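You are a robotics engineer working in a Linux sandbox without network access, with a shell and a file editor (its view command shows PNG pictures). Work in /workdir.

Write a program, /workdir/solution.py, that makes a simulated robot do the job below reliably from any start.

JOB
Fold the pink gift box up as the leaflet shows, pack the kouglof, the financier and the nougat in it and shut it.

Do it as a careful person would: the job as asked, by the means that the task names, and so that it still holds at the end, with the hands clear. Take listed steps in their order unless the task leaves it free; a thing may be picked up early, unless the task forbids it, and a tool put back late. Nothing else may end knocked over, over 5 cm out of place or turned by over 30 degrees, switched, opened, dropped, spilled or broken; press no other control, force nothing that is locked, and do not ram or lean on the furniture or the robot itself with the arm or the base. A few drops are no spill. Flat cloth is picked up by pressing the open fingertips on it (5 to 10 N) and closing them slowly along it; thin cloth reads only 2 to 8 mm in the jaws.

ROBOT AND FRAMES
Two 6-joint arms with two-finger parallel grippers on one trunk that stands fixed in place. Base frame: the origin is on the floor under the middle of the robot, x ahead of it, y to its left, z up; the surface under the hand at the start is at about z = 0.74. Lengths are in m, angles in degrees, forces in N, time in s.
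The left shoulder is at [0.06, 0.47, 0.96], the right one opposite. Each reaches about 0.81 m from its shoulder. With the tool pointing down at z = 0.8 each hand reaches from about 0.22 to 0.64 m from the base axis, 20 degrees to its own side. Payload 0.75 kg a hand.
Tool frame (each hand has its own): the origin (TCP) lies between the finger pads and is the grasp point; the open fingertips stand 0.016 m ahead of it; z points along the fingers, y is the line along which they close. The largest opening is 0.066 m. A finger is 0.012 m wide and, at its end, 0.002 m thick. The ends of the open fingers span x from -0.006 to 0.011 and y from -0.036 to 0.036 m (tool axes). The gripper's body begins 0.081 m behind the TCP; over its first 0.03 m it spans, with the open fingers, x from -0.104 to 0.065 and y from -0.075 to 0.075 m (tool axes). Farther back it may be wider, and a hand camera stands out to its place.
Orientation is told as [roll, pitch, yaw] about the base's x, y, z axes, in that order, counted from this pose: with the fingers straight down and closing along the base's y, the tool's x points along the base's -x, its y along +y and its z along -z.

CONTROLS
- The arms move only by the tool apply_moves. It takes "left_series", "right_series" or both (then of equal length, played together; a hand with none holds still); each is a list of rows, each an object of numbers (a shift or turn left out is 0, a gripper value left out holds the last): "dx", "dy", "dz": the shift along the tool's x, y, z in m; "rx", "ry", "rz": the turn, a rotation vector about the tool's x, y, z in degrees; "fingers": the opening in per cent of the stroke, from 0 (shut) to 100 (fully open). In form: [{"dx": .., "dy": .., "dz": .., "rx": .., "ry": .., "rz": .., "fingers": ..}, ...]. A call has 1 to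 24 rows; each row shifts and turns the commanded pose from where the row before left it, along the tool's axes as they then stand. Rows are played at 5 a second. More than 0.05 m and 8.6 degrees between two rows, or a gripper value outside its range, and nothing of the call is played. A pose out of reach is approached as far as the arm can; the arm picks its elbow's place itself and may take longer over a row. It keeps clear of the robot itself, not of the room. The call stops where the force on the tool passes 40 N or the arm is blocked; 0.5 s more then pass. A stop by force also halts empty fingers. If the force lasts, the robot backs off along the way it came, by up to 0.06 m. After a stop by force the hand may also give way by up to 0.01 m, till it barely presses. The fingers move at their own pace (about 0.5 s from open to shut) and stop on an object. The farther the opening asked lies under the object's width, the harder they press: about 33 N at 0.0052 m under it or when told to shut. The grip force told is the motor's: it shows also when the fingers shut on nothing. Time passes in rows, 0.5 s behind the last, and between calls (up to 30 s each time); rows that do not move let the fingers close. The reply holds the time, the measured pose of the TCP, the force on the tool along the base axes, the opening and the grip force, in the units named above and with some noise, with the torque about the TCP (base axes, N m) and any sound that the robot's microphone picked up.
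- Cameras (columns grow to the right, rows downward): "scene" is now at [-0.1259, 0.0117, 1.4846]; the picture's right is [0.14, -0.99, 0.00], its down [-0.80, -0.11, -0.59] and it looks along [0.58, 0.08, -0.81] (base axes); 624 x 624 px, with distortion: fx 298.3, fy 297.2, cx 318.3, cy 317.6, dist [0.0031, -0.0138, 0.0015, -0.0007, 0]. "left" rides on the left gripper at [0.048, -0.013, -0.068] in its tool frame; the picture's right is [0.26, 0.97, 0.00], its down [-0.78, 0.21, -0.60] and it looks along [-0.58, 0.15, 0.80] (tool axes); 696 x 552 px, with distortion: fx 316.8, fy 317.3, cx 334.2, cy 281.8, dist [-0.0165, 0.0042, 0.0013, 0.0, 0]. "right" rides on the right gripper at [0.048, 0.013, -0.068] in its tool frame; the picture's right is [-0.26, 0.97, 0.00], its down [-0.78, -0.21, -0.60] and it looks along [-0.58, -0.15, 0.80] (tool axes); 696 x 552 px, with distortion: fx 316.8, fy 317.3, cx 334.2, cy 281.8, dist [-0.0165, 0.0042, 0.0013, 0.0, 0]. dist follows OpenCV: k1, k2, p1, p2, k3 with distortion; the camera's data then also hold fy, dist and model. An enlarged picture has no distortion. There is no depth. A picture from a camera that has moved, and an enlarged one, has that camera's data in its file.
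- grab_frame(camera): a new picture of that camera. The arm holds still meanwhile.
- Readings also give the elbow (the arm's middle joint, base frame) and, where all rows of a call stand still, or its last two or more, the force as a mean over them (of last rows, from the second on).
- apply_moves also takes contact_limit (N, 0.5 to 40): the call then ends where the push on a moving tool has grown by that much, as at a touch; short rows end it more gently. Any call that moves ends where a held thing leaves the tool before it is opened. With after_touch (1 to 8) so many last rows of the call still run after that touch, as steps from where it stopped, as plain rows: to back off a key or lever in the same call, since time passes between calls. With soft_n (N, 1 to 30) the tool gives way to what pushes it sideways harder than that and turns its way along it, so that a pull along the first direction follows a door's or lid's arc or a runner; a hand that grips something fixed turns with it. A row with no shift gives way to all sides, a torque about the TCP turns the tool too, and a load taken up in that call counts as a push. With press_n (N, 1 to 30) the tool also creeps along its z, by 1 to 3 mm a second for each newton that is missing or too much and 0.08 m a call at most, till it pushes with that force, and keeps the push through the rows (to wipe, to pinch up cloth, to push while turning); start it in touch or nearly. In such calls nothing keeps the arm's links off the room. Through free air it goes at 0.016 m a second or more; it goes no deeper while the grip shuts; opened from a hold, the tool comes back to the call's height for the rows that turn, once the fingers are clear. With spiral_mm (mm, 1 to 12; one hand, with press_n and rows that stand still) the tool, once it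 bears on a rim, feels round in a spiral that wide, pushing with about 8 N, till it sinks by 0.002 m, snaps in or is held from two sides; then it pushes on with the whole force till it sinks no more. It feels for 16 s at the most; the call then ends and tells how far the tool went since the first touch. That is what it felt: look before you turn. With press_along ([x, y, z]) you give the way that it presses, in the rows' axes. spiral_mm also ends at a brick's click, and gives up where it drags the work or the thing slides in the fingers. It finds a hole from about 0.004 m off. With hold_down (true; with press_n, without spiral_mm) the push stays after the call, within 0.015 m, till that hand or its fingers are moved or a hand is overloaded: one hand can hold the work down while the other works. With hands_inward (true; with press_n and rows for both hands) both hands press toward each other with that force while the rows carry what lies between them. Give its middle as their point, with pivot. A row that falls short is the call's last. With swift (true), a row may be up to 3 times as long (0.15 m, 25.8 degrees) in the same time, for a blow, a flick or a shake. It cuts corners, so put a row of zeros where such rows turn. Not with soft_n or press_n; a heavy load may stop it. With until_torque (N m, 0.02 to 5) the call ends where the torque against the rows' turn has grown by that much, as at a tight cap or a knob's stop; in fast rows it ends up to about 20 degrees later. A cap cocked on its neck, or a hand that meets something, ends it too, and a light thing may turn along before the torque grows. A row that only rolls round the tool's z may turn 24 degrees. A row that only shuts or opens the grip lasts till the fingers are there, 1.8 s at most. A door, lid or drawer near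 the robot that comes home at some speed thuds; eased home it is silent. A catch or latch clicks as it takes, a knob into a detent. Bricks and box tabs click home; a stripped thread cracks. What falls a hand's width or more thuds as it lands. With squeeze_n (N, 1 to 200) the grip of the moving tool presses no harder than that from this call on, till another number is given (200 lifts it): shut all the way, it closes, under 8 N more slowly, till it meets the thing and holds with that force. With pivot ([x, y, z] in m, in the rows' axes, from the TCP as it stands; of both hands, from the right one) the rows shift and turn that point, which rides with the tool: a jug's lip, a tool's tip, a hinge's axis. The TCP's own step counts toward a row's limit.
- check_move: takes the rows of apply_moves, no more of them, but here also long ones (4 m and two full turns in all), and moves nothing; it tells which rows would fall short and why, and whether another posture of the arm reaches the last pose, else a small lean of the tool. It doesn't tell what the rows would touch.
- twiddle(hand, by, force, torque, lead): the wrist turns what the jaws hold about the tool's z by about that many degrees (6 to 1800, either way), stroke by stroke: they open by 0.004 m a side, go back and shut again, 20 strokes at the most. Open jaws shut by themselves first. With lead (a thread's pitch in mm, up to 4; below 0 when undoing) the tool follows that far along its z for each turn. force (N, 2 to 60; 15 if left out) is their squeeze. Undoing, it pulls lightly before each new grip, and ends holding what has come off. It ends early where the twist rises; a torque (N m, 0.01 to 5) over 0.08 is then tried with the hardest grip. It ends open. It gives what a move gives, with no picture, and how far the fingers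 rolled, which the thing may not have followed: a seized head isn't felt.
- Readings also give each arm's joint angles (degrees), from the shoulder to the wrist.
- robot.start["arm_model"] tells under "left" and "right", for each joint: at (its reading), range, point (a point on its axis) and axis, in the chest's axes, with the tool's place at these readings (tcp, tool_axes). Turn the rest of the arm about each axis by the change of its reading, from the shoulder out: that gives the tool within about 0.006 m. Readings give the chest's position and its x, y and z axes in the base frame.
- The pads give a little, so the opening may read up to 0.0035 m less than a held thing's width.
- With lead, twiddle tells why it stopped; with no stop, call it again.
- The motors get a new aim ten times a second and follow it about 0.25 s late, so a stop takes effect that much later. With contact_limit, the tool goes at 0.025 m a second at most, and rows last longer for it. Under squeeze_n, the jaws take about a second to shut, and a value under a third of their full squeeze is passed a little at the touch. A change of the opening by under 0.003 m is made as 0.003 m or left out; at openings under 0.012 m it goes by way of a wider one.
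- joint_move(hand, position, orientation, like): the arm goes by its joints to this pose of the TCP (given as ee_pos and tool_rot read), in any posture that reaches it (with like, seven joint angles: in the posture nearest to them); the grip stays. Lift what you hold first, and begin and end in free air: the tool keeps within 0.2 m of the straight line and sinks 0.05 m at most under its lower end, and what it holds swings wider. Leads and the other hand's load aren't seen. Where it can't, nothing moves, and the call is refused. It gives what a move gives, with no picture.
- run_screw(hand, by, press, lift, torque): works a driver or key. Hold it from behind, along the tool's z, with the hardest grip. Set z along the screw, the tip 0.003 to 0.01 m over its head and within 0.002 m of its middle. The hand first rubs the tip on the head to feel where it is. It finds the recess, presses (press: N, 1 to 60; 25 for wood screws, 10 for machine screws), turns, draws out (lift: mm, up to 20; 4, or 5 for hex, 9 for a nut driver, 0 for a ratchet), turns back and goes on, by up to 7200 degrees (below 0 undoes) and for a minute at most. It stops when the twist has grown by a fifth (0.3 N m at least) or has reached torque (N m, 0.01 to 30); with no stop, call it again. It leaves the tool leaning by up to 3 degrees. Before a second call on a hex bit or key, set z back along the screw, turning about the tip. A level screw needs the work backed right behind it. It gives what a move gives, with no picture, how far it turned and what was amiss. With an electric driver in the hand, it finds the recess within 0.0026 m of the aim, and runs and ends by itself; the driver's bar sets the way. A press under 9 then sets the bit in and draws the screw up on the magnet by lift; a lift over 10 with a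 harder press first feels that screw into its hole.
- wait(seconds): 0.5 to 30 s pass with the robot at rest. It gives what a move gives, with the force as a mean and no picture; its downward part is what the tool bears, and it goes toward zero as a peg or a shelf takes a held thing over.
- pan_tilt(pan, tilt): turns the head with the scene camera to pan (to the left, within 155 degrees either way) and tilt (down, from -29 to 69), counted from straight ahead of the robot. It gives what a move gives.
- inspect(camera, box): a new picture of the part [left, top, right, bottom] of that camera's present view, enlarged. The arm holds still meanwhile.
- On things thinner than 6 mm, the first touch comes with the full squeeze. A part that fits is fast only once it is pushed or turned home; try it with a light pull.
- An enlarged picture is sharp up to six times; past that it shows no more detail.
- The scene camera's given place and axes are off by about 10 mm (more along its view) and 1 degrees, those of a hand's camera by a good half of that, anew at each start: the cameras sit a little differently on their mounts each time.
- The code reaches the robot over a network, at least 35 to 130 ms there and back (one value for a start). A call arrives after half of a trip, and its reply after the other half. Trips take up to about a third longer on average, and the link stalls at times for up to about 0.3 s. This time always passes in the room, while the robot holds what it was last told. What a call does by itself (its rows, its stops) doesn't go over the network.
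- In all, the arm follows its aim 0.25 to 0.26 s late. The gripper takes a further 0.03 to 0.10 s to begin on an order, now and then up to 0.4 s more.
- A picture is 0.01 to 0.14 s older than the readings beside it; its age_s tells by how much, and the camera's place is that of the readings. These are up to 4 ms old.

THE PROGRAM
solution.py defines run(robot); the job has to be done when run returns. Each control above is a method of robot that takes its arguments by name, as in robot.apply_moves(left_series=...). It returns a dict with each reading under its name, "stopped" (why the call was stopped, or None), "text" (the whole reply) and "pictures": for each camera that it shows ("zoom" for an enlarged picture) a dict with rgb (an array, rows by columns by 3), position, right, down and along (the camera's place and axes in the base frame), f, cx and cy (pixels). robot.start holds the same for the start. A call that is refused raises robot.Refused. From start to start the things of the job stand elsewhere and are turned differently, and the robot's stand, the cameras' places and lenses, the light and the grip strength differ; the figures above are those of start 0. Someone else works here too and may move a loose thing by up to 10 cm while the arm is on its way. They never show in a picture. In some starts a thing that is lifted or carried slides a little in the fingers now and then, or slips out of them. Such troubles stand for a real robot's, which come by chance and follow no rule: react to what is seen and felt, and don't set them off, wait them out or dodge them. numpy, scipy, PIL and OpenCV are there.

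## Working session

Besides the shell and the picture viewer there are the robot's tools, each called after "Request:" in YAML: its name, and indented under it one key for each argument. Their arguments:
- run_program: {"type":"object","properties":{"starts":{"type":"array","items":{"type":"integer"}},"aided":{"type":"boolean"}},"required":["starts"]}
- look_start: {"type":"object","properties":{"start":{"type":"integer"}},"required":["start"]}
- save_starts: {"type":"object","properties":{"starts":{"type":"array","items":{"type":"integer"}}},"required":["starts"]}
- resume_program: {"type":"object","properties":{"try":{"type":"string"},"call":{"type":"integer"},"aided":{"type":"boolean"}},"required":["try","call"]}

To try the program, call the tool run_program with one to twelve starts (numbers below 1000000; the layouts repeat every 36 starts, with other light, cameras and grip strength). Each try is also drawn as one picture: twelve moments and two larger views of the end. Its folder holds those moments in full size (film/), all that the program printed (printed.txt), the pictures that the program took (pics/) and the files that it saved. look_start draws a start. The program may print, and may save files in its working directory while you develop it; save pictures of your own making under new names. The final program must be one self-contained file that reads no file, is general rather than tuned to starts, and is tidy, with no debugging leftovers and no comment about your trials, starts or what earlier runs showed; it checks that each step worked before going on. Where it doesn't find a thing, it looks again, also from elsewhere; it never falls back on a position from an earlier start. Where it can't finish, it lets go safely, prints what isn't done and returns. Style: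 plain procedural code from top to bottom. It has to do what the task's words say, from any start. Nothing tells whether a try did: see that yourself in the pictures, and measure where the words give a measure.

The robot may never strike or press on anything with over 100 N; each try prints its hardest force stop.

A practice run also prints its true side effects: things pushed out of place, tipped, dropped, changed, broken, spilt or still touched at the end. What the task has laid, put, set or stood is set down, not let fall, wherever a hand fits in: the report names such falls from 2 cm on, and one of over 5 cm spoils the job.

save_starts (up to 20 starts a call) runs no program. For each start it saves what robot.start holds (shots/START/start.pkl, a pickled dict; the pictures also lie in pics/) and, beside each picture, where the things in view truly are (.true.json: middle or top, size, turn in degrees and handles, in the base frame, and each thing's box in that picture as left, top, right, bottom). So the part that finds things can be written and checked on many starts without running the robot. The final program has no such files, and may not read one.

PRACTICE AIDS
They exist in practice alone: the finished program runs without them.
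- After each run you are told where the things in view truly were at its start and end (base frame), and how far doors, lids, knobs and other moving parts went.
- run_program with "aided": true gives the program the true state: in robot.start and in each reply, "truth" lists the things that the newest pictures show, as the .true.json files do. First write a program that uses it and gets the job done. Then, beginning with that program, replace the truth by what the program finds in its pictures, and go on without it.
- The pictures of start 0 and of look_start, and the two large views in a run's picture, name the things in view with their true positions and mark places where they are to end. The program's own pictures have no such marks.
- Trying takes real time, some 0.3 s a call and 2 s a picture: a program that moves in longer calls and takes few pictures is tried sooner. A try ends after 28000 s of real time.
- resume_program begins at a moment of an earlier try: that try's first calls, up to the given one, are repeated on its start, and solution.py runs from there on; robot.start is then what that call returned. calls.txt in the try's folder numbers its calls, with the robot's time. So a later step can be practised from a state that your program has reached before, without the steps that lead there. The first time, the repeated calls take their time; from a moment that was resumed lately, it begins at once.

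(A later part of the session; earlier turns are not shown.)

```bash
cd /workdir/src; cat f_pack.py
```

```text
# ---------------------------------------------------------------- carrying, packing and shutting

PLACES = {"financier": (-53, 11), "kouglof": (-2, 13), "nougat": (51, 15)}
LIKENESS = {"financier": 0.8, "kouglof": 0.6, "nougat": 0.84}


def grip(hand, newtons):
    """Shut the fingers gently until they hold what is between them."""
    state.arms[hand].opening = 0
    move(hand, *[here(hand)] * 4, squeeze_n=newtons)


def carry(goal):
    """Pinch the front wall, or the lid's flap as long as that wall is down, and slide the box to a new place."""
    name = "front" if "front" in state.standing else "flap"
    clear_hands()
    look({"front": (65, 98)} if name == "front" else {"lid": (-45, 30), "flap": (-10, 36)})
    way = route(goal)

    def pinch(u, tilt, camera, steeper):
        if name == "front":
            return key(at(u, -51.5 - 32 * cos(state.box["front"]), 32), stance(180, tilt, camera), 0)
        angles = [state.box[hinge] for hinge in ("back", "lid", "flap")]
        w = crease_frame("back", u, camera, tilt * cos(180 - camera))
        return w(chain_point(*zip((57.8, 99.7, 24), angles)), sum(angles) + steeper, 0)

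    def plan(*how):
        track = carried(pinch(*how), way[::2])
        return [backed(pinch(*how), 50), backed(track[-1], 50)] + track

    choices = (-40, 40), (0, 15), (180, 0), (0, 14) if name == "flap" else (0,)
    keys = plan(*easiest("left", plan, *choices, ignore=[name], way=way[::2]))[2:]
    arrive("left", key(*keys[0].pose, 34), 50, 0)
    grip("left", 12)
    if gap("left") < 0.8:
        raise Trouble("the card is not between the fingers")
    move("left", *keys[1:], keys[-1], step=12, angle=4)
    state.box.update(zip(("x", "y", "yaw"), goal))
    move("left", *[key(*keys[-1].pose, 24)] * 2, backed(key(*keys[-1].pose, 24), 50), squeeze_n=200)
    clear_hands()
    look()


def inside_box(foot):
    """Whether a cake's foot is on the box's floor."""
    u, v, _ = (foot - at(0, 0, 0)) @ turn(Z, state.box["yaw"])
    return abs(u) < 95 and abs(v) < 48


def sighted(view, name, near, reach):
    """Whether a picture shows a cake within `reach` of a place or where it last was; if so, its place is noted."""
    cakes = [match_cake(view, name, match_cake(view, name, vec(*near[:2], DISH_TOP), reach).foot, 8)]
    if name in state.cakes:
        cakes.append(match_cake(view, name, state.cakes[name].foot, 14))
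        cakes[-1].quality += 0.11
    cake = max(cakes, key=lambda cake: cake.quality)
    if cake.quality > LIKENESS[name]:
        state.cakes[name] = cake
    return cake.quality > LIKENESS[name]


def overlook(point):
    """A picture by the right hand's camera of a place on the table."""
    def plan(azimuth, tilt, spin):
        axes = tool_axes(direction(azimuth, tilt), direction(spin, 90))
        return [key(point - 120 * axes @ unit((-0.3, 0, 0.95)), axes, OPEN)]

    travel("right", plan(*easiest("right", plan, range(0, 360, 45), (15, 30), range(0, 360, 90)))[0])
    view = photograph("right")
    clear_hands()
    return view


def find_cake(name):
    """Look for a cake where it last was, on the dish and in the box, by the head and then by the hand, and at last all around."""
    def from_head(near):
        return close_up(rectangle(vec(*near[:2], DISH_TOP), 250, 250, 0), 40)

    likely = [state.dish.mean(0), at(0, 0, 0)]
    last = [state.cakes[name].foot] if name in state.cakes else []
    around = [vec(x, y, TABLE) for x in (340, 540) for y in (-300, -100, 100, 300)]
    for picture, places in ((from_head, last + likely), (overlook, likely), (from_head, around)):
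        if any(sighted(picture(near), name, near, 125) for near in places):
            return state.cakes[name]
    raise Trouble("the %s is not in sight" % name)


def cake_points(name):
    cake, (length, width, height) = state.cakes[name], CAKES[name]
    points = np.concatenate([filled(cake.foot + Z * z, length, width, cake.yaw, 6) for z in (height / 2, height)])
    return points[np.hypot(*(points - cake.foot).T[:2]) < (24 if name == "kouglof" else 40)]


def cake_key(foot, azimuth, tilt, flip, opening):
    """The waypoint at which the fingers are around a cake that stands on `foot`."""
    shaft = direction(azimuth, tilt)
    return key(foot + Z * (4 + TIP_HALF_WIDTH * sin(tilt)) - 7 * shaft * (1, 1, 0),
               tool_axes(shaft, flip * direction(azimuth + 90, 90)), opening)


def plan_cake(name):
    """The waypoints at the cake and at its place in the box that leave the hand most room."""
    cake, width, cloud = state.cakes[name], CAKES[name][1], box_points()
    others = np.concatenate([cake_points(other) for other in state.cakes if other != name] + [np.zeros((0, 3))])

    def best(point, azimuths, tilt, flip, openings):
        keys = [cake_key(point, azimuth, tilt, flip, min(OPEN, width + more)) for azimuth in azimuths for more in openings]
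        costs = [strain("right", [k, backed(k, 0, 35), backed(k, 0, 70)], cloud, 12)
                 + 8 * max(0, 5 - distance_to_hand(k, others)) ** 2 - k.opening for k in keys]
        return min(costs), keys[int(np.argmin(costs))]

    grips = cake.yaw + np.arange(0, 360, {"financier": 180, "kouglof": 30, "nougat": 90}[name])
    options = [(a + b + tilt / 2, taken, given) for tilt in range(6, 39, 4) for flip in (1, -1)
               for a, taken in [best(cake.foot, grips, tilt, flip, (20, 14, 9))]
               for b, given in [best(at(*PLACES[name], CARD + 1), state.box["yaw"] + vec(-90, -80, -100, -70), tilt, flip, (7,))]]
    return min(options, key=lambda option: option[0])[1:]


def hover_over(name):
    """Bring the right hand over a cake, going by its own camera; return the waypoints for taking and for giving."""
    for height in (50, 50, 75, 35):
        taken, _ = plan_cake(name)
        travel("right", backed(key(*taken.pose, OPEN), 0, height))
        settle("right")
        view, planned = photograph("right"), state.cakes[name]
        for other, known in state.cakes.items():
            sighted(view, other, known.foot, 110)
        if state.cakes[name] is not planned and np.linalg.norm(state.cakes[name].foot - planned.foot) < 15:
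            return plan_cake(name)
    raise Trouble("the %s is not under the hand" % name)


def set_down(goal):
    """Lower the cake in the right hand to a waypoint and let go of it."""
    shut = key(*goal.pose, 0)
    travel("right", backed(shut, 0, 76))
    settle("right")
    move("right", backed(shut, 0, 8), step=12)
    settle("right")
    move("right", shut, step=4)
    state.carrying, state.arms["right"].opening = None, goal.opening
    move("right", goal, goal, goal)
    move("right", backed(goal, 0, 76), step=15, squeeze_n=200)


def pack(name):
    """Take a cake and set it down in the box."""
    hand, width = "right", CAKES[name][1]
    taken, given = hover_over(name)
    travel(hand, backed(taken, 0, 35))
    settle(hand)
    move(hand, taken, step=12)
    settle(hand)
    move(hand, *[key(*taken.pose, width + 8)] * 2)
    grip(hand, 2.5)
    rest(0.5)
    if gap(hand) < 14:
        raise Trouble("the %s is not between the fingers" % name)
    state.carrying = SimpleNamespace(width=gap(hand), origin=taken)
    given.opening = min(OPEN, max(given.opening, gap(hand) + 7))
    move(hand, backed(here(hand), 0, 45), step=12)
    set_down(given)
    state.cakes[name].foot = at(*PLACES[name], CARD + 1)


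def hold_wall():
    """Press the box on the table at the top of its right wall, clear of the lid's way."""
    if holding("right", "wall"):
        return
    clear_hands()
    look()
    point = at(100, -15, 61)
    how = easiest("right", lambda *how: [key(point + Z * 5, stance(*how), 0)], (0, -15), (50, 56, 44), (0, 180),
                  folds={"lid": 20}, ignore=["right top", "right outer", "right inner", "right wing"])
    press("right", touching(point, stance(*how)), 20)
    state.holds["right"] = "wall"
    look()


def look_at_lid():
    """See from the side how the lid stands; from above, a lid that is ajar looks like a shut one."""
    def plan(azimuth, tilt):
        axes = stance(azimuth, tilt, azimuth)
        return [key(at(-70, 0, 75) - axes @ vec(-50, 0, 140), axes, OPEN)]

    clear_hands()
    travel("left", plan(*easiest("left", plan, (185, 200, 170), (45, 38, 30)))[0])
    look({"lid": (-50, 93), "flap": (0, 110)}, {"lid": 50, "flap": 42}, {"lid": 88, "flap": 92}, camera="left")


def shut_lid():
    """Bring the lid down by its flap, which the front fingertip steers in behind the front wall."""
    lid, flap = state.box["back"] + state.box["lid"] - 90, state.box["flap"]

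    def plan(offset, side, camera):
        w = crease_frame("back", offset, 180, side, camera)

        def on_flap(lid, flap, elevation, newtons=0, clear=0):
            point = vec(0, 57.8) + chain_point((99.7, 90 + lid), (36, flap)) + polar(1.5 + clear, lid + flap)
            return w(point, elevation, 60, -1, polar(newtons, 265 + lid))

        def on_lid(lid, reach, newtons):
            return w(vec(0, 57.8) + polar(reach, 90 + lid) + polar(1.5, lid), 92, OPEN, 1, (0, -newtons))

        way = ((0, flap + 12, 80, 2), (15, 88, 82, 5), (30, 106, 85, 6), (45, 117, 88, 7))
        return [on_flap(lid, flap, 80, 0, 6), *[on_flap(max(how[0], min(lid, 50) - 5), *how[1:]) for how in way],
                on_flap(55, 122, 92, 8), on_flap(60, 121, 95, 8), on_flap(65, 117, 97, 8),
                on_lid(74, 46, 9), on_lid(82, 50, 10), on_lid(89, 52, 10)]

    keys = plan(*easiest("left", plan, (50, 40, 30), (8, 0, 16), (180, 0), ignore=[*LID_PARTS, "front"]))
    arrive("left", keys[0], 50, 0)
    move("left", *keys[1:-5], step=6)
    move("left", *keys[-5:-2], step=4)
    move("right", backed(here("right"), 20, 6), backed(here("right"), 60, 20), step=8)
    state.holds.clear()
    move("left", *keys[-2:], keys[-1], step=4)
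    move("left", backed(here("left"), 0, 40), step=10)
    state.box.update(lid=60, flap=60)
    look_at_lid()


def press_lid():
    """Press the lid home at its front edge."""
    def touch(*how):
        return touching(at(0, -38, 60), stance(*how))

    press("left", touch(*easiest("left", lambda *how: [backed(touch(*how), 0, 3)], (180,), (8, 16), (180, 0, 90))), 10)
    rest(3)
    look_at_lid()
```

```bash
cd /workdir/src; cat g_job.py
```

```text
# ---------------------------------------------------------------- the job

FALLEN = 50


def back_out(hand):
    """Let go of whatever the fingers pinch, and draw the hand back by the first way that is free."""
    start = here(hand)
    start.opening = state.arms[hand].opening = max(start.opening, min(OPEN, gap(hand) + 10) if gap(hand) > 0.8 else 0)
    for length, height in ((70, 15), (30, 60), (50, 0)):
        with contextlib.suppress(Trouble):
            move(hand, *[here(hand)] * 2)
            return move(hand, backed(here(hand), length, height), step=10, squeeze_n=200)


def withdraw():
    """After a mishap: put back a cake that is still held, and take both hands out of the way."""
    with contextlib.suppress(Trouble):
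        if state.carrying:
            set_down(state.carrying.origin)
    state.carrying = None
    for _ in range(3):
        for hand in HANDS:
            if hand not in state.holds and state.arms[hand].aim[0][2] < TABLE + 230:
                back_out(hand)
        with contextlib.suppress(Trouble):
            return clear_hands()
        state.holds.clear()


def keep_place():
    """Bring the box to the place chosen for the present work, unless it is there or its lid is down."""
    for _ in range(4):
        leeway = 20 if "front" in state.standing else 33
        if state.station is None or state.box["lid"] > 35 or spread_of(state.station - place()) < leeway:
            return
        if state.box["back"] > 15:
            carry(state.station)
        else:
            slide(state.station, {"right": [(150, 0), (125, 75), (85, -20), (70, 130)],
                                  "left": [(-60, 60), (-85, 0), (-60, 130)]})


def work_at(wish, weights=(2, 1, 12), brink=65, reach=695):
    """Choose the box's place for the next steps, as near to a wished one as there is room."""
    state.wish = vec(max(wish[0], min(state.front_edge + brink, 400)), *wish[1:]), weights, brink, reach
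    state.bad_places, state.bad_choices = [], []
    state.station = station(*state.wish)


def achieve(what, done, step, hinges=None, tries=4, recheck=None):
    """Repeat a step until its result shows, with other stances and at last at another place.

    `hinges` gives the ranges of those that a mishap may leave anywhere.
    """
    for left in range(tries, 0, -1):
        if done():
            return
        if any(state.box[wall] < FALLEN for wall in state.standing):
            raise Trouble("a wall has fallen back")
        if left == 2 < tries and state.wish:
            state.bad_places.append(place())
            state.station = station(*state.wish)
        try:
            state.choices = []
            keep_place()
            step()
            if done():
                return
            clear_hands()
        except Trouble as trouble:
            print("While %s: %s." % (what, trouble))
            state.bad_choices += state.choices[-1:]
            withdraw()
        look(hinges, suspects=HINGES)
        if recheck:
            recheck()
    if not done():
        raise Trouble(what + " did not work")


def bent(name, angle):
    return lambda: state.box[name] > angle


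def get_ready():
    """Calibrate both hands and survey the table."""
    calibrate("left")
    survey_table()
    state.front_edge = min(c[:, 0].min() for c in corners(state.box))
    if np.hypot(*(at(150, 0, 0) - shoulder("right"))[:2]) > 660 or at(150, 0, 0)[0] < 240:
        goal = station(vec(310, 180, state.box["yaw"]), (1, 1, 50))
        achieve("drawing the blank nearer", lambda: np.hypot(*(goal - place())[:2]) < 30,
                lambda: slide(goal, {"left": [(0, 35)]}))
    calibrate("right")


def raise_back():
    def hold_floor():
        hold("right", 85, -20, 25, (-30, -40), (43,), (-90,))

    def tip_flap():
        hold_floor()
        tip_up("left", "flap", ("back", -20, 180), 209.3)

    def lift():
        achieve("tipping the flap up", bent("flap", 11), tip_flap, {"flap": (0, 36)}, 6)
        hold_floor()
        lift_lid()

    def overfold():
        hold_floor()
        overfold_back()

    if "back" in state.standing:
        return
    work_at((np.clip(state.leaflet - 295, 275, 310), 205, -62), (2, 1, 15), 0, np.inf)
    hinges = {"back": (0, 100), "lid": (-45, 90), "flap": (-25, 36)}
    achieve("lifting the lid", bent("back", 28), lift, hinges)
    achieve("folding the back wall", bent("back", 76), overfold, hinges)
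    state.standing.add("back")


def raise_front():
    def hold_floor():
        hold("right", 135, 5, 27, (-15, 0, -30), (30, 36, 41), (-90,))

    def fold():
        hold_floor()
        fold_front()

    if "front" in state.standing:
        return
    work_at((380, 160, -107), (4, 1, 9))
    for name, frame, *how in (("right inner", ("right outer", -28, -90, 16), 120.8),
                              ("left inner", ("left outer", -28, -90, 16), 120.8),
                              ("front", ("front", -95, 180, 16), 57.3, 126)):
        achieve("tipping the %s wall up" % name, bent(name, 11), lambda: tip_up("left", name, frame, *how), {name: (0, 36)}, 6)
    achieve("folding the front wall", bent("front", 76), fold, {"front": (0, 100)})
    state.standing.add("front")


def hold_opposite(hand):
    """Hold the box so that this hand can work at the ears and the strip of its side."""
    if hand == "right":
        # The fingers stand right behind the front wall, which would else give way before its ear does.
        hold("left", -30, -36, 25, (180,), (8, 14, 20), (0,), ignore=["front"])
    else:
        hold("right", 30, 0, 25, (0, -45, -90), (8, 14, 20, 26), (180, 0, -90, 90))


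def turn_ear(hand, wall):
    def fold():
        hold_opposite(hand)
        fold_ear(hand, wall)

    name = "%s %s ear" % (hand, wall)
    achieve("folding the " + name, bent(name, 66), fold, {name: (-30, 105)})


def raise_strip(hand):
    """Turn both ears of one side in and bend that side's strip up."""
    def bend():
        hold_opposite(hand)
        raise_side(hand)

    turn_ear(hand, "front")
    turn_ear(hand, "back")
    achieve("raising the %s side" % hand, bent(hand + " outer", 22), bend, {hand + " outer": (0, 60), hand + " inner": (0, 70)})


def hold_beside(hand):
    """Hold the box so that this hand can work at its side wall."""
    if hand == "right":
        hold("left", -65, -10, 22, (-135, -90, 180), (14, 8, 20), (0, 45, 90, -45))
    else:
        hold("right", 50, -5, 22, (0, -25, -45), (8, 14, 20), (90, 180, -90))


def stand_back_wall():
    """Try to stand the back wall upright by either ear, since the ears of a sagging wall stand in the side walls' way."""
    def square():
        hand = next(hands) if state.box["right inner"] < 55 else "left"
        turn_ear(hand, "back")
        hold_beside(hand)
        square_back(hand)

    hands = iter(("right", "left"))
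    with contextlib.suppress(Trouble):
        achieve("standing the back wall up", bent("back", 84), square, {"back": (60, 100)}, 2)


def lock_side(hand):
    """Roll a side wall over the ears until its tab clicks into the floor."""
    def lock():
        if not closed():
            if not state.locked:
                stand_back_wall()
            if state.box[hand + " top"] < 30:
                raise_strip(hand)
            hold_beside(hand)
            crease_top(hand)
            if state.box[hand + " outer"] < 25:
                return
        hold_beside(hand)
        roll_over(hand)
        if closed():
            click_home(hand)

    def locked():
        return hand + " outer" in state.locked or state.clicks > clicks and closed()

    clicks, closed = state.clicks, bent(hand + " outer", 80)
    achieve("locking the %s wall" % hand, locked, lock,
            {hand + " outer": (0, 92), hand + " top": (0, 100), hand + " inner": (0, 120)}, 6)
    angles = {hand + " outer": 89.5, hand + " top": 87, hand + " inner": 92, hand + " front ear": 89.5, hand + " back ear": 89.5}
    if hand == "left":
        angles.update(front=89.6, back=89.6)
    state.box.update(angles)
    state.locked.update(angles)


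def fold_wing(hand):
    def fold():
        if hand == "right":
            hold("left", -20, -8, 22, (-135, 180, -90), (8, 14, 0), (180, 90, 0, -90))
        else:
            hold_beside(hand)
        if state.box[hand + " wing"] < 25:
            bend_wing(hand)
        pinch_wing(hand)

    achieve("folding the %s wing" % hand, bent(hand + " wing", 84), fold, {hand + " wing": (0, 125)})


def fold_walls():
    raise_back()
    raise_front()
    work_at((365, 140, -93))
    raise_strip("right")
    work_at((330, 110, -81))
    lock_side("right")
    work_at((330, 110, -97))
    raise_strip("left")
    lock_side("left")
    fold_wing("left")
    fold_wing("right")


def start_over(trouble):
    print("The folding is taken up anew: %s." % trouble)
    withdraw()
    look(suspects=HINGES)
    state.standing = {wall for wall in state.standing if state.box[wall] >= FALLEN}


def fold_box():
    """Fold the blank up; after a setback, go through the steps again and pass over those whose result still shows."""
    for _ in range(2):
        try:
            return fold_walls()
        except Trouble as trouble:
            start_over(trouble)
    fold_walls()


def pack_cakes():
    def packed():
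        clear_hands()
        return all([inside_box(find_cake(name).foot) for name in CAKES])

    def pack_the_rest():
        for name in CAKES:
            if not inside_box(state.cakes[name].foot):
                pack(name)

    work_at((315, 50, -42), (3, 1.5, 1.5), 35, np.inf)
    state.cakes, obstacles, state.obstacles = {}, state.obstacles, state.fixtures
    achieve("packing the cakes", packed, pack_the_rest, tries=6)
    state.obstacles = obstacles


def shut_box():
    def bend():
        hold_wall()
        bend_flap("left")

    def tuck():
        achieve("bending the flap", lambda: state.box["flap"] > 36 or state.box["lid"] > 20, bend, hinges)
        hold_wall()
        shut_lid()

    work_at((335, 110, -85))
    hinges = {"lid": (-50, 93), "flap": (0, 100)}
    for _ in range(3):
        achieve("tucking the flap in", bent("lid", 68), tuck, hinges, recheck=look_at_lid)
        press_lid()
        if state.box["lid"] > 82:
            return clear_hands()
    raise Trouble("the lid does not stay shut")


def run(robot):
    undone = {"folding the box": fold_box, "packing the cakes": pack_cakes, "shutting the box": shut_box}
    try:
        begin(robot)
        get_ready()
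        for name, step in list(undone.items()):
            step()
            del undone[name]
        print("The box is folded, packed and shut.")
    except Trouble as trouble:
        print("Not done: %s (%s)." % (", ".join(undone), trouble))
        withdraw()
```

```bash
cd /workdir/src; cat b_see.py
```

```text
# ---------------------------------------------------------------- box model

def panel_table():
    """Each panel's parent, a point on its hinge, the way it points and its outline, on the flat blank."""
    def mirrored(half):
        return half + [(-u, v) for u, v in reversed(half)]

    panels = {
        "floor": (None, (0, 0), (0, 1), mirrored([(108.2, -51.5), (108.2, 51.5)])),
        "front": ("floor", (0, -51.5), (0, -1),
                  mirrored([(4, -98.6), (9, -102.5), (11, -108.8), (105.3, -108.8), (105.3, -51.5)])),
        "back": ("floor", (0, 51.5), (0, 1), mirrored([(105.3, 51.5), (105.3, 109.3)])),
        "lid": ("back", (0, 109.3), (0, 1), mirrored([(97.3, 109.3), (97.3, 209)])),
        "flap": ("lid", (0, 209), (0, 1),
                 mirrored([(92.2, 209), (92.2, 238), (89.5, 249), (82, 257.5), (70, 260.8)])),
    }
    ear = [(105.3, 54.3), (148.5, 54.3), (152.5, 58), (152.5, 91), (127.3, 105.2), (105.3, 106.7)]
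    wing = [(97.3, 111.5), (105, 113), (117, 119.5), (130, 132.5), (145.7, 154.5), (145.7, 185.5), (97.3, 202)]
    for side, s in (("left", -1), ("right", 1)):
        for name, parent, hinge, outline in (
                ("front ear", "front", 105.3, [(u, -v) for u, v in reversed(ear)]),
                ("back ear", "back", 105.3, ear),
                ("wing", "lid", 97.3, wing),
                ("outer", "floor", 108.2, [(108.2, -52.5), (166.3, -52.5), (166.3, 52.5), (108.2, 52.5)]),
                ("top", side + " outer", 166.3, [(166.3, -48.5), (173.2, -48.5), (173.2, 48.5), (166.3, 48.5)]),
                ("inner", side + " top", 173.2, [(173.2, -48.3), (229, -46), (229, -9.5), (231.5, -9.5),
                                                 (231.5, 9.5), (229, 9.5), (229, 46), (173.2, 48.3)])):
            panels[side + " " + name] = (parent, (s * hinge, 0), (s, 0), [(s * u, v) for u, v in outline[::s]])
    return {name: SimpleNamespace(parent=parent, hinge=vec(*hinge, CARD / 2), outward=vec(*outward, 0),
                                  outline=np.array([(u, v, CARD / 2) for u, v in outline]))
            for name, (parent, hinge, outward, outline) in panels.items()}


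PANELS = panel_table()
HINGES = list(PANELS)[1:]


def placements(box):
    """For each panel, the rotation and shift that take it from the flat blank into the room."""
    placed = {"floor": (turn(Z, box["yaw"]), vec(box["x"], box["y"], TABLE))}
    for name in HINGES:
        panel = PANELS[name]
        axes, shift = placed[panel.parent]
        fold = turn(vec(panel.outward[1], -panel.outward[0], 0), box[name])
        placed[name] = axes @ fold, shift + axes @ (panel.hinge - fold @ panel.hinge)
    return placed


def flat_box(x, y, yaw):
    return {"x": x, "y": y, "yaw": yaw, **dict.fromkeys(HINGES, 0.0)}


def corners(box):
    return [PANELS[name].outline @ axes.T + shift for name, (axes, shift) in placements(box).items()]


def at(u, v, z):
    """A point of the box frame, in the room."""
    return vec(state.box["x"], state.box["y"], TABLE) + along(u, v, z)


def along(u, v, z):
    """A direction of the box frame, in the room."""
    return turn(Z, state.box["yaw"]) @ vec(u, v, z)


def silhouette(outlines, shape):
    mask = np.zeros(shape[:2], np.uint8)
    for outline in outlines:
        cv2.fillPoly(mask, [np.round(outline * 8).astype(np.int32)], 1, shift=3)
    return mask


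PANEL_MAPS = np.array([silhouette([2 * panel.outline[:, :2] + 540], (1080, 1080)) for panel in PANELS.values()], bool)


def on_panel(number, points):
    """Whether points of the flat blank lie on a panel."""
    cells = np.clip(np.round(2 * points[..., :2] + 540), 0, 1079).astype(int)
    return PANEL_MAPS[number, cells[..., 1], cells[..., 0]]


def border_samples(spacing=5.0):
    """Points on the panels' borders: their panel's number, place and outward direction on the flat blank."""
    samples = []
    for number, panel in enumerate(PANELS.values()):
        for a, b in zip(panel.outline, np.roll(panel.outline, -1, axis=0)):
            count, normal = int(np.linalg.norm(b - a) / spacing), unit(np.cross(b - a, Z))
            normal *= -1 if on_panel(number, (a + b) / 2 + normal) else 1
            samples += [(number, *(a + (b - a) * (i + 0.5) / count), *normal) for i in range(count)]
    samples = np.array(samples)
    return samples[:, 0].astype(int), samples[:, 1:4], samples[:, 4:]


BORDER_PANEL, BORDER_POINT, BORDER_NORMAL = border_samples()
BORDER_CUT = ~np.any([on_panel(number, BORDER_POINT + BORDER_NORMAL) for number in range(len(PANELS))], axis=0)
BORDER_HINGE = ~BORDER_CUT & (np.sum(BORDER_NORMAL * [list(PANELS.values())[n].outward for n in BORDER_PANEL], axis=1) < -0.99)


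def stacked(box):
    return [np.array(part) for part in zip(*placements(box).values())]


def border(box, eye, chosen=slice(None)):
    """Border points on the faces that look toward `eye`, with the outward direction and the face's normal at each."""
    axes, shifts = (part[BORDER_PANEL[chosen]] for part in stacked(box))
    points = np.einsum("nij,nj->ni", axes, BORDER_POINT[chosen]) + shifts
    faces = axes[:, :, 2] * np.sign(np.sum((eye - points) * axes[:, :, 2], axis=1, keepdims=True))
    return points + faces * CARD / 2, np.einsum("nij,nj->ni", axes, BORDER_NORMAL[chosen]), faces


def first_hit(box, eye, points):
    """The share of the way from the eye to each point at which the line of sight meets the card."""
    axes, shifts = stacked(box)
    origins, rays = np.einsum("pi,pij->pj", eye - shifts, axes)[:, None], (points - eye) @ axes
    shares = (CARD / 2 - origins[..., 2]) / (rays[..., 2] + 1e-9)
    hits = on_panel(np.arange(len(axes))[:, None], origins + rays * shares[..., None])
    return np.where(hits, shares, np.inf).min(0)


# ---------------------------------------------------------------- pictures

def colour_maps(rgb):
    """For each pixel: how surely it is the card's pink, whether it is the robot's grey, its shade, whether the robot is near."""
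    red, green, blue = np.moveaxis(np.log(rgb + 8), -1, 0)
    tint = blue - green + 0.75 * (red - green)
    wood = tint[(rgb[..., 0] > 0.6 * np.percentile(rgb[..., 0], 90)) & (tint > -0.28)]
    contrast = np.clip((262 - rgb[..., 1]) / 45, 0.3, 1)
    level = (np.percentile(wood, 12) + 0.02) * contrast if wood.size else 0
    grey = (red - blue < np.interp(rgb[..., 0], (70, 130), (0.36, 0.05))) & (rgb[..., 1] < 215)
    pink = np.clip((tint - level - 0.05 * contrast) / (0.13 * contrast), 0, 1) * ~grey
    robot = cv2.dilate(cv2.erode(np.uint8(grey), np.ones((5, 5))), np.ones((17, 17)))
    return np.dstack([pink, grey, green, robot]).astype(np.float32)


def as_view(picture, camera):
    """A picture with its lens and told place; for a hand's camera also its place in the tool."""
    left, _, right = np.linalg.svd(np.array([picture["right"], picture["down"], picture["along"]]).T)
    rgb = cv2.GaussianBlur(picture["rgb"].astype(np.float32), (0, 0), 0.7)
    view = SimpleNamespace(camera=camera, rgb=rgb, colours=colour_maps(rgb),
                           told=(1000 * np.array(picture["position"]), left @ right),
                           focal=vec(picture["f"], picture.get("fy", picture["f"])),
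                           centre=vec(picture["cx"], picture["cy"]), dist=picture.get("dist", [0] * 5))
    if camera in HANDS:
        point, axes = read_pose(camera)
        view.joints = read_joints(camera)
        view.told = axes.T @ (view.told[0] - point), axes.T @ view.told[1]
    view.pose = camera_pose(view)
    return view


def camera_pose(view, mount=None, offset=None):
    mount = state.mounts[view.camera] if mount is None else mount
    point, axes = view.told[0] + view.told[1] @ mount[3:], view.told[1] @ turn(mount[:3], 1)
    if view.camera not in HANDS:
        return point, axes
    tips, tool = forward(view.camera, view.joints + (state.arms[view.camera].offset if offset is None else offset))
    return tips + tool @ point, tool @ axes


def project(view, points, pose=None):
    origin, axes = pose or view.pose
    local = (points - origin) @ axes
    x, y = np.moveaxis(np.clip(local[..., :2] / np.maximum(local[..., 2:], 1), -1.8, 1.8), -1, 0)
    k1, k2, p1, p2, k3 = view.dist
    r2 = np.minimum(x * x + y * y, 2.4)
    gain = 1 + k1 * r2 + k2 * r2 ** 2 + k3 * r2 ** 3
    return view.centre + view.focal * np.stack([x * gain + 2 * p1 * x * y + p2 * (r2 + 2 * x * x),
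                                                y * gain + p1 * (r2 + 2 * y * y) + 2 * p2 * x * y], -1)


def sample(image, pixels):
    pixels = pixels.astype(np.float32)
    return cv2.remap(image, pixels[..., 0], pixels[..., 1], cv2.INTER_LINEAR, borderMode=cv2.BORDER_CONSTANT)


def photograph(camera):
    return as_view(call("grab_frame", camera=camera)["pictures"][camera], camera)


def overviews():
    """Pictures of the whole table, with the head turned further for each."""
    for pan in (10, -8, 28):
        call("pan_tilt", pan=pan, tilt=53)
        state.overview = photograph("scene")
        yield state.overview


def close_up(points, margin=25):
    """An enlarged picture of the head camera that holds these points."""
    pixels = project(state.overview, np.asarray(points))
    low, high = pixels.min(0), pixels.max(0)
    size = state.overview.rgb.shape[0]
    half = int(min(max(52, (high - low).max() / 2 + margin / 3), size / 2 - 1))
    u, v = np.clip((low + high) / 2, half, size - half).astype(int).tolist()
    reply = call("inspect", camera="scene", box=[u - half, v - half, u + half, v + half])
    return as_view(reply["pictures"]["zoom"], "scene")


def search(view, box, reach, turns, cell=4.0):
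    """The shift and turn on the table that lay the box's silhouette best on the pink in a picture."""
    eye, size = view.pose[0], int(310 / cell)
    span = int(reach / cell) + size
    grid = np.arange(-span, span + 1) * cell
    gx, gy = np.meshgrid(box["x"] + grid, box["y"] + grid)
    pixels = project(view, np.dstack([gx, gy, np.full_like(gx, TABLE + CARD)]))
    score = sample(2 * view.colours[..., 0] + view.colours[..., 1] - 1, pixels)
    found = []
    for yaw in box["yaw"] + np.asarray(turns):
        shadows = [eye[:2] + (c[:, :2] - eye[:2]) * (eye[2] - TABLE - CARD) / (eye[2] - c[:, 2:])
                   for c in corners({**box, "yaw": yaw})]
        inside = silhouette([(s - (box["x"], box["y"])) / cell + size for s in shadows], (2 * size + 1,) * 2)
        around = cv2.dilate(inside, np.ones((13, 13), np.uint8))
        template = 2 * inside.astype(np.float32) - around
        _, best, _, (i, j) = cv2.minMaxLoc(cv2.matchTemplate(score, template, cv2.TM_CCORR))
        found.append((best / around.sum(), grid[i + size], grid[j + size], yaw))
    quality, dx, dy, yaw = max(found)
    return {**box, "x": box["x"] + dx, "y": box["y"] + dy, "yaw": yaw}, quality


def expected_edges(view, box, pose=None):
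    """The border samples that a picture should show, with their pixels and normals there.

    Where a sample stands before more card, `inside` is set, and `lag` tells how far off in pixels the change of shade lies.
    """
    pose = pose or view.pose
    points, outward, faces = border(box, pose[0])
    sight = (pose[0] - points) / np.linalg.norm(pose[0] - points, axis=1, keepdims=True)
    across = np.cross(sight, np.cross(outward, faces))
    across *= np.sign(np.sum(across * outward, axis=1, keepdims=True)) / np.linalg.norm(across, axis=1, keepdims=True)
    own, near, far = first_hit(box, pose[0], np.r_[points - 3 * outward, points + 3 * across, points + 6 * across]).reshape(3, -1)
    folds = np.array([0] + [box[name] for name in HINGES])[BORDER_PANEL] * BORDER_HINGE
    free = np.isinf(near) & np.isinf(far)
    inside = np.isfinite(near) & np.isfinite(far) & ((near > 1.008) | (np.abs(np.abs(folds) - 62) < 42) & (near > 0.99))
    chosen = np.flatnonzero((own > 1) & (np.sum(faces * sight, axis=1) > 0.1) & (free | inside))
    concave = np.sign(np.sum(faces * stacked(box)[0][BORDER_PANEL, :, 2], axis=1))
    lag = -CARD / 2 * (faces * (BORDER_CUT & (np.sum(outward * sight, axis=1) > 0))[:, None]
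                       + outward * (concave * np.tan(np.radians(np.clip(folds, -100, 100)) / 2))[:, None])
    pixels, tangents, aside, lag = project(view, (points + [0 * lag, np.cross(outward, faces), across, lag])[:, chosen], pose)
    normals = (tangents - pixels)[:, ::-1] * (1, -1) / (np.linalg.norm(tangents - pixels, axis=1, keepdims=True) + 1e-9)
    normals *= np.sign(np.sum(normals * (aside - pixels), axis=1, keepdims=True))
    return SimpleNamespace(chosen=chosen, pixels=pixels, normals=normals, inside=inside[chosen],
                           lag=np.sum((lag - pixels) * normals, axis=1) * inside[chosen])


def edge_profiles(view, edges, reach):
    """Offsets along the edges' normals, how clearly an edge shows at each, and whether the robot is in the way there."""
    offsets = np.arange(-reach - 5, reach + 5.1, 0.5)
    if not len(edges.chosen):
        return offsets[10:-10], *np.zeros((2, 0, len(offsets) - 20))
    across = edges.pixels[:, None] + edges.normals[:, None] * (offsets + edges.lag[:, None])[..., None]
    pink, grey, shade, robot = np.moveaxis(sample(view.colours, across), -1, 0)

    def at_offset(profile, pixels):
        return profile[:, 10 + int(2 * pixels):len(offsets) - 10 + int(2 * pixels)]

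    ending = (sum(at_offset(pink, d) for d in (-3, -1.5, -0.5)) - at_offset(pink, 0.5) - 2 * at_offset(pink, 1.5)) / 3
    slope = np.abs(np.gradient(shade, axis=1))
    change = sum(at_offset(slope, d) * (3 - abs(d)) for d in np.arange(-2.5, 2.6, 0.5)) / 3
    change = np.maximum(change - 2 * (at_offset(slope, -5) + at_offset(slope, 5)) - 0.03, 0)
    change *= np.minimum(at_offset(pink, -5), at_offset(pink, 5)) / (change + 0.08)
    hidden = np.where(edges.inside[:, None], np.maximum(at_offset(grey, -5), at_offset(grey, 5)),
                      np.minimum(at_offset(grey, 1.5), at_offset(grey, 3)))
    strength = np.where(edges.inside[:, None], change, np.maximum(ending, 0.6 * change)) * (1 - hidden)
    return offsets[10:-10], strength, np.maximum(hidden, at_offset(robot, 0))


def find_edges(view, box, reach, pose=None):
    """Where edges show near the expected ones: sample numbers, pixels and normals."""
    edges = expected_edges(view, box, pose)
    offsets, strength, _ = edge_profiles(view, edges, reach)
    best = np.argmax(strength - 0.3 * np.abs(offsets) / reach, axis=1)
    weights = np.maximum(strength - 0.3, 0) ** 2 * (np.abs(offsets - offsets[best, None]) < 2.2)
    found = weights.max(1) > 0.02
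    shifts = weights[found] @ offsets / weights[found].sum(1)
    return edges.chosen[found], edges.pixels[found] + edges.normals[found] * shifts[:, None], edges.normals[found]


def evidence(view, box):
    """For each expected edge: how clearly it shows and how surely it should; and the edges themselves."""
    edges = expected_edges(view, box)
    _, strength, hidden = edge_profiles(view, edges, 2)
    strength = strength.max(1, initial=0)
    return strength, np.maximum(1 - hidden.max(1, initial=0), strength > 0.3), edges


def agreement(view, box):
    """The expected edges that the picture bears out, less a share of those that it belies."""
    strength, due, edges = evidence(view, box)
    return np.sum(strength - due * np.where(edges.inside, 0.25, 0.35))


def edge_errors(view, box, edges, pose=None):
    pose = pose or view.pose
    chosen, pixels, normals = edges
    return np.sum((project(view, border(box, pose[0], chosen)[0], pose) - pixels) * normals, axis=1)


def robust_fit(errors, spread, noise, guess=0, rounds=10):
    """Parameters, near zero by `spread`, that make the errors small; outliers count little."""
    def residuals(x):
        e = errors(x * spread) / noise
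        return np.r_[np.sign(e) * np.sqrt(np.log1p(e * e)), x]

    return least_squares(residuals, guess / spread, max_nfev=rounds, xtol=1e-3).x * spread


def fit_box(view, box, spreads, reaches=(14, 7, 4, 3)):
    """Fit the named entries of the box to a picture."""
    names, spread, start = list(spreads), vec(*spreads.values()), dict(box)

    def changed(x):
        return {**start, **{name: start[name] + d for name, d in zip(names, x)}}

    x = np.zeros(len(names))
    for reach in reaches:
        edges = find_edges(view, changed(x), reach)
        if len(edges[0]) < 12:
            return start
        x = robust_fit(lambda x: edge_errors(view, changed(x), edges), spread, max(1.0, reach / 4), x)
    return changed(x)


RANGES = {"front": (0, 150), "back": (0, 150), "lid": (-50, 93), "flap": (-25, 125), "ear": (-45, 160),
          "wing": (-10, 175), "outer": (0, 92), "top": (0, 100), "inner": (0, 125)}
FOLLOWERS = {"back": "lid", "lid": "flap", **{side + part: side + " inner" for side in HANDS for part in (" outer", " top")}}


def doubtful(view, box):
    """The hinges that carry a panel whose edges a picture does not bear out."""
    strength, due, edges = evidence(view, box)
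    missed = np.bincount(BORDER_PANEL[edges.chosen], np.maximum(due - 0.5, 0) * np.where(strength > 0.3, -0.6, 2), len(PANELS))
    names = {name for name, count in zip(PANELS, missed) if count > 3}
    for name in reversed(HINGES):
        if name in names:
            names.add(PANELS[name].parent)
    return [name for name in HINGES if name in names]


def sweep(view, box, name, low, high, toll=0):
    """The box with one hinge at the angle that fits a picture best; a turn has to gain more than `toll`.

    The panel that follows may go along or keep its direction.
    """
    follower = FOLLOWERS.get(name)

    def merit(guess):
        change = abs(guess[name] - box[name])
        return agreement(view, guess) - change / 40 - toll * min(1, change / 12)

    guesses = [{**box, name: angle} for angle in np.arange(low, high + 1, 1.5 if name in ("back", "lid") else 3)]
    if follower:
        low, high = RANGES[follower.split()[-1]]
        guesses += [{**guess, follower: angle} for guess in guesses
                    for angle in [box[follower] + box[name] - guess[name]] if low < angle < high]
    return max([box] + guesses, key=merit)


def refined(view, box, loose):
    spreads = {"x": 6, "y": 6, "yaw": 3, **{name: 1.5 for name in HINGES if abs(box[name]) > 1.5 and name not in state.locked}}
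    return fit_box(view, box, {**spreads, **dict.fromkeys(loose, 4)}, (8, 4, 3))


def read_box(view, box, loose):
    """The box as a picture shows it.  The hinges named in `loose` may be anywhere within their ranges."""
    for _ in range(3):
        box = rough = fit_box(view, box, {"x": 6, "y": 6, "yaw": 3}, (14, 7))
        for name, (low, high) in loose.items():
            box = sweep(view, box, name, low, high)
        box = refined(view, box, loose)
        if spread_of(place(box) - place(rough)) < 6:
            break
    return box


def revised(view, box, suspects=()):
    """The box with those hinges set right that a picture shows to have turned unawares."""
    names = suspects
    for _ in range(5):
        guesses = [(sweep(view, box, name, *RANGES[name.split()[-1]], 5), name)
                   for name in sorted({*names, *doubtful(view, box)} - state.locked)]
        guesses = [(agreement(view, guess), name, guess) for guess, name in guesses if abs(guess[name] - box[name]) > 3]
        if not guesses:
            break
        _, name, guess = max(guesses)
        box = refined(view, guess, [name, FOLLOWERS.get(name, name)])
        names = [other for _, other, _ in guesses if other != name]
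    return box


def fit_camera(view, box, reaches):
    """The camera's pose as the flat blank's outline tells it, and the edges that tell so."""
    pose = view.pose
    for reach in reaches:
        edges = find_edges(view, box, reach, pose)
        if len(edges[0]) < 30:
            return None

        def changed(x, start=pose):
            return start[0] + x[3:], start[1] @ turn(x[:3], 1)

        pose = changed(robust_fit(lambda x: edge_errors(view, box, edges, changed(x)), vec(3, 3, 3, 15, 15, 15),
                                  max(0.7, reach / 5)))
    good = np.abs(edge_errors(view, box, edges, pose)) < 1.5
    return tuple(part[good] for part in edges) if good.sum() > max(30, 0.6 * len(good)) else None
```

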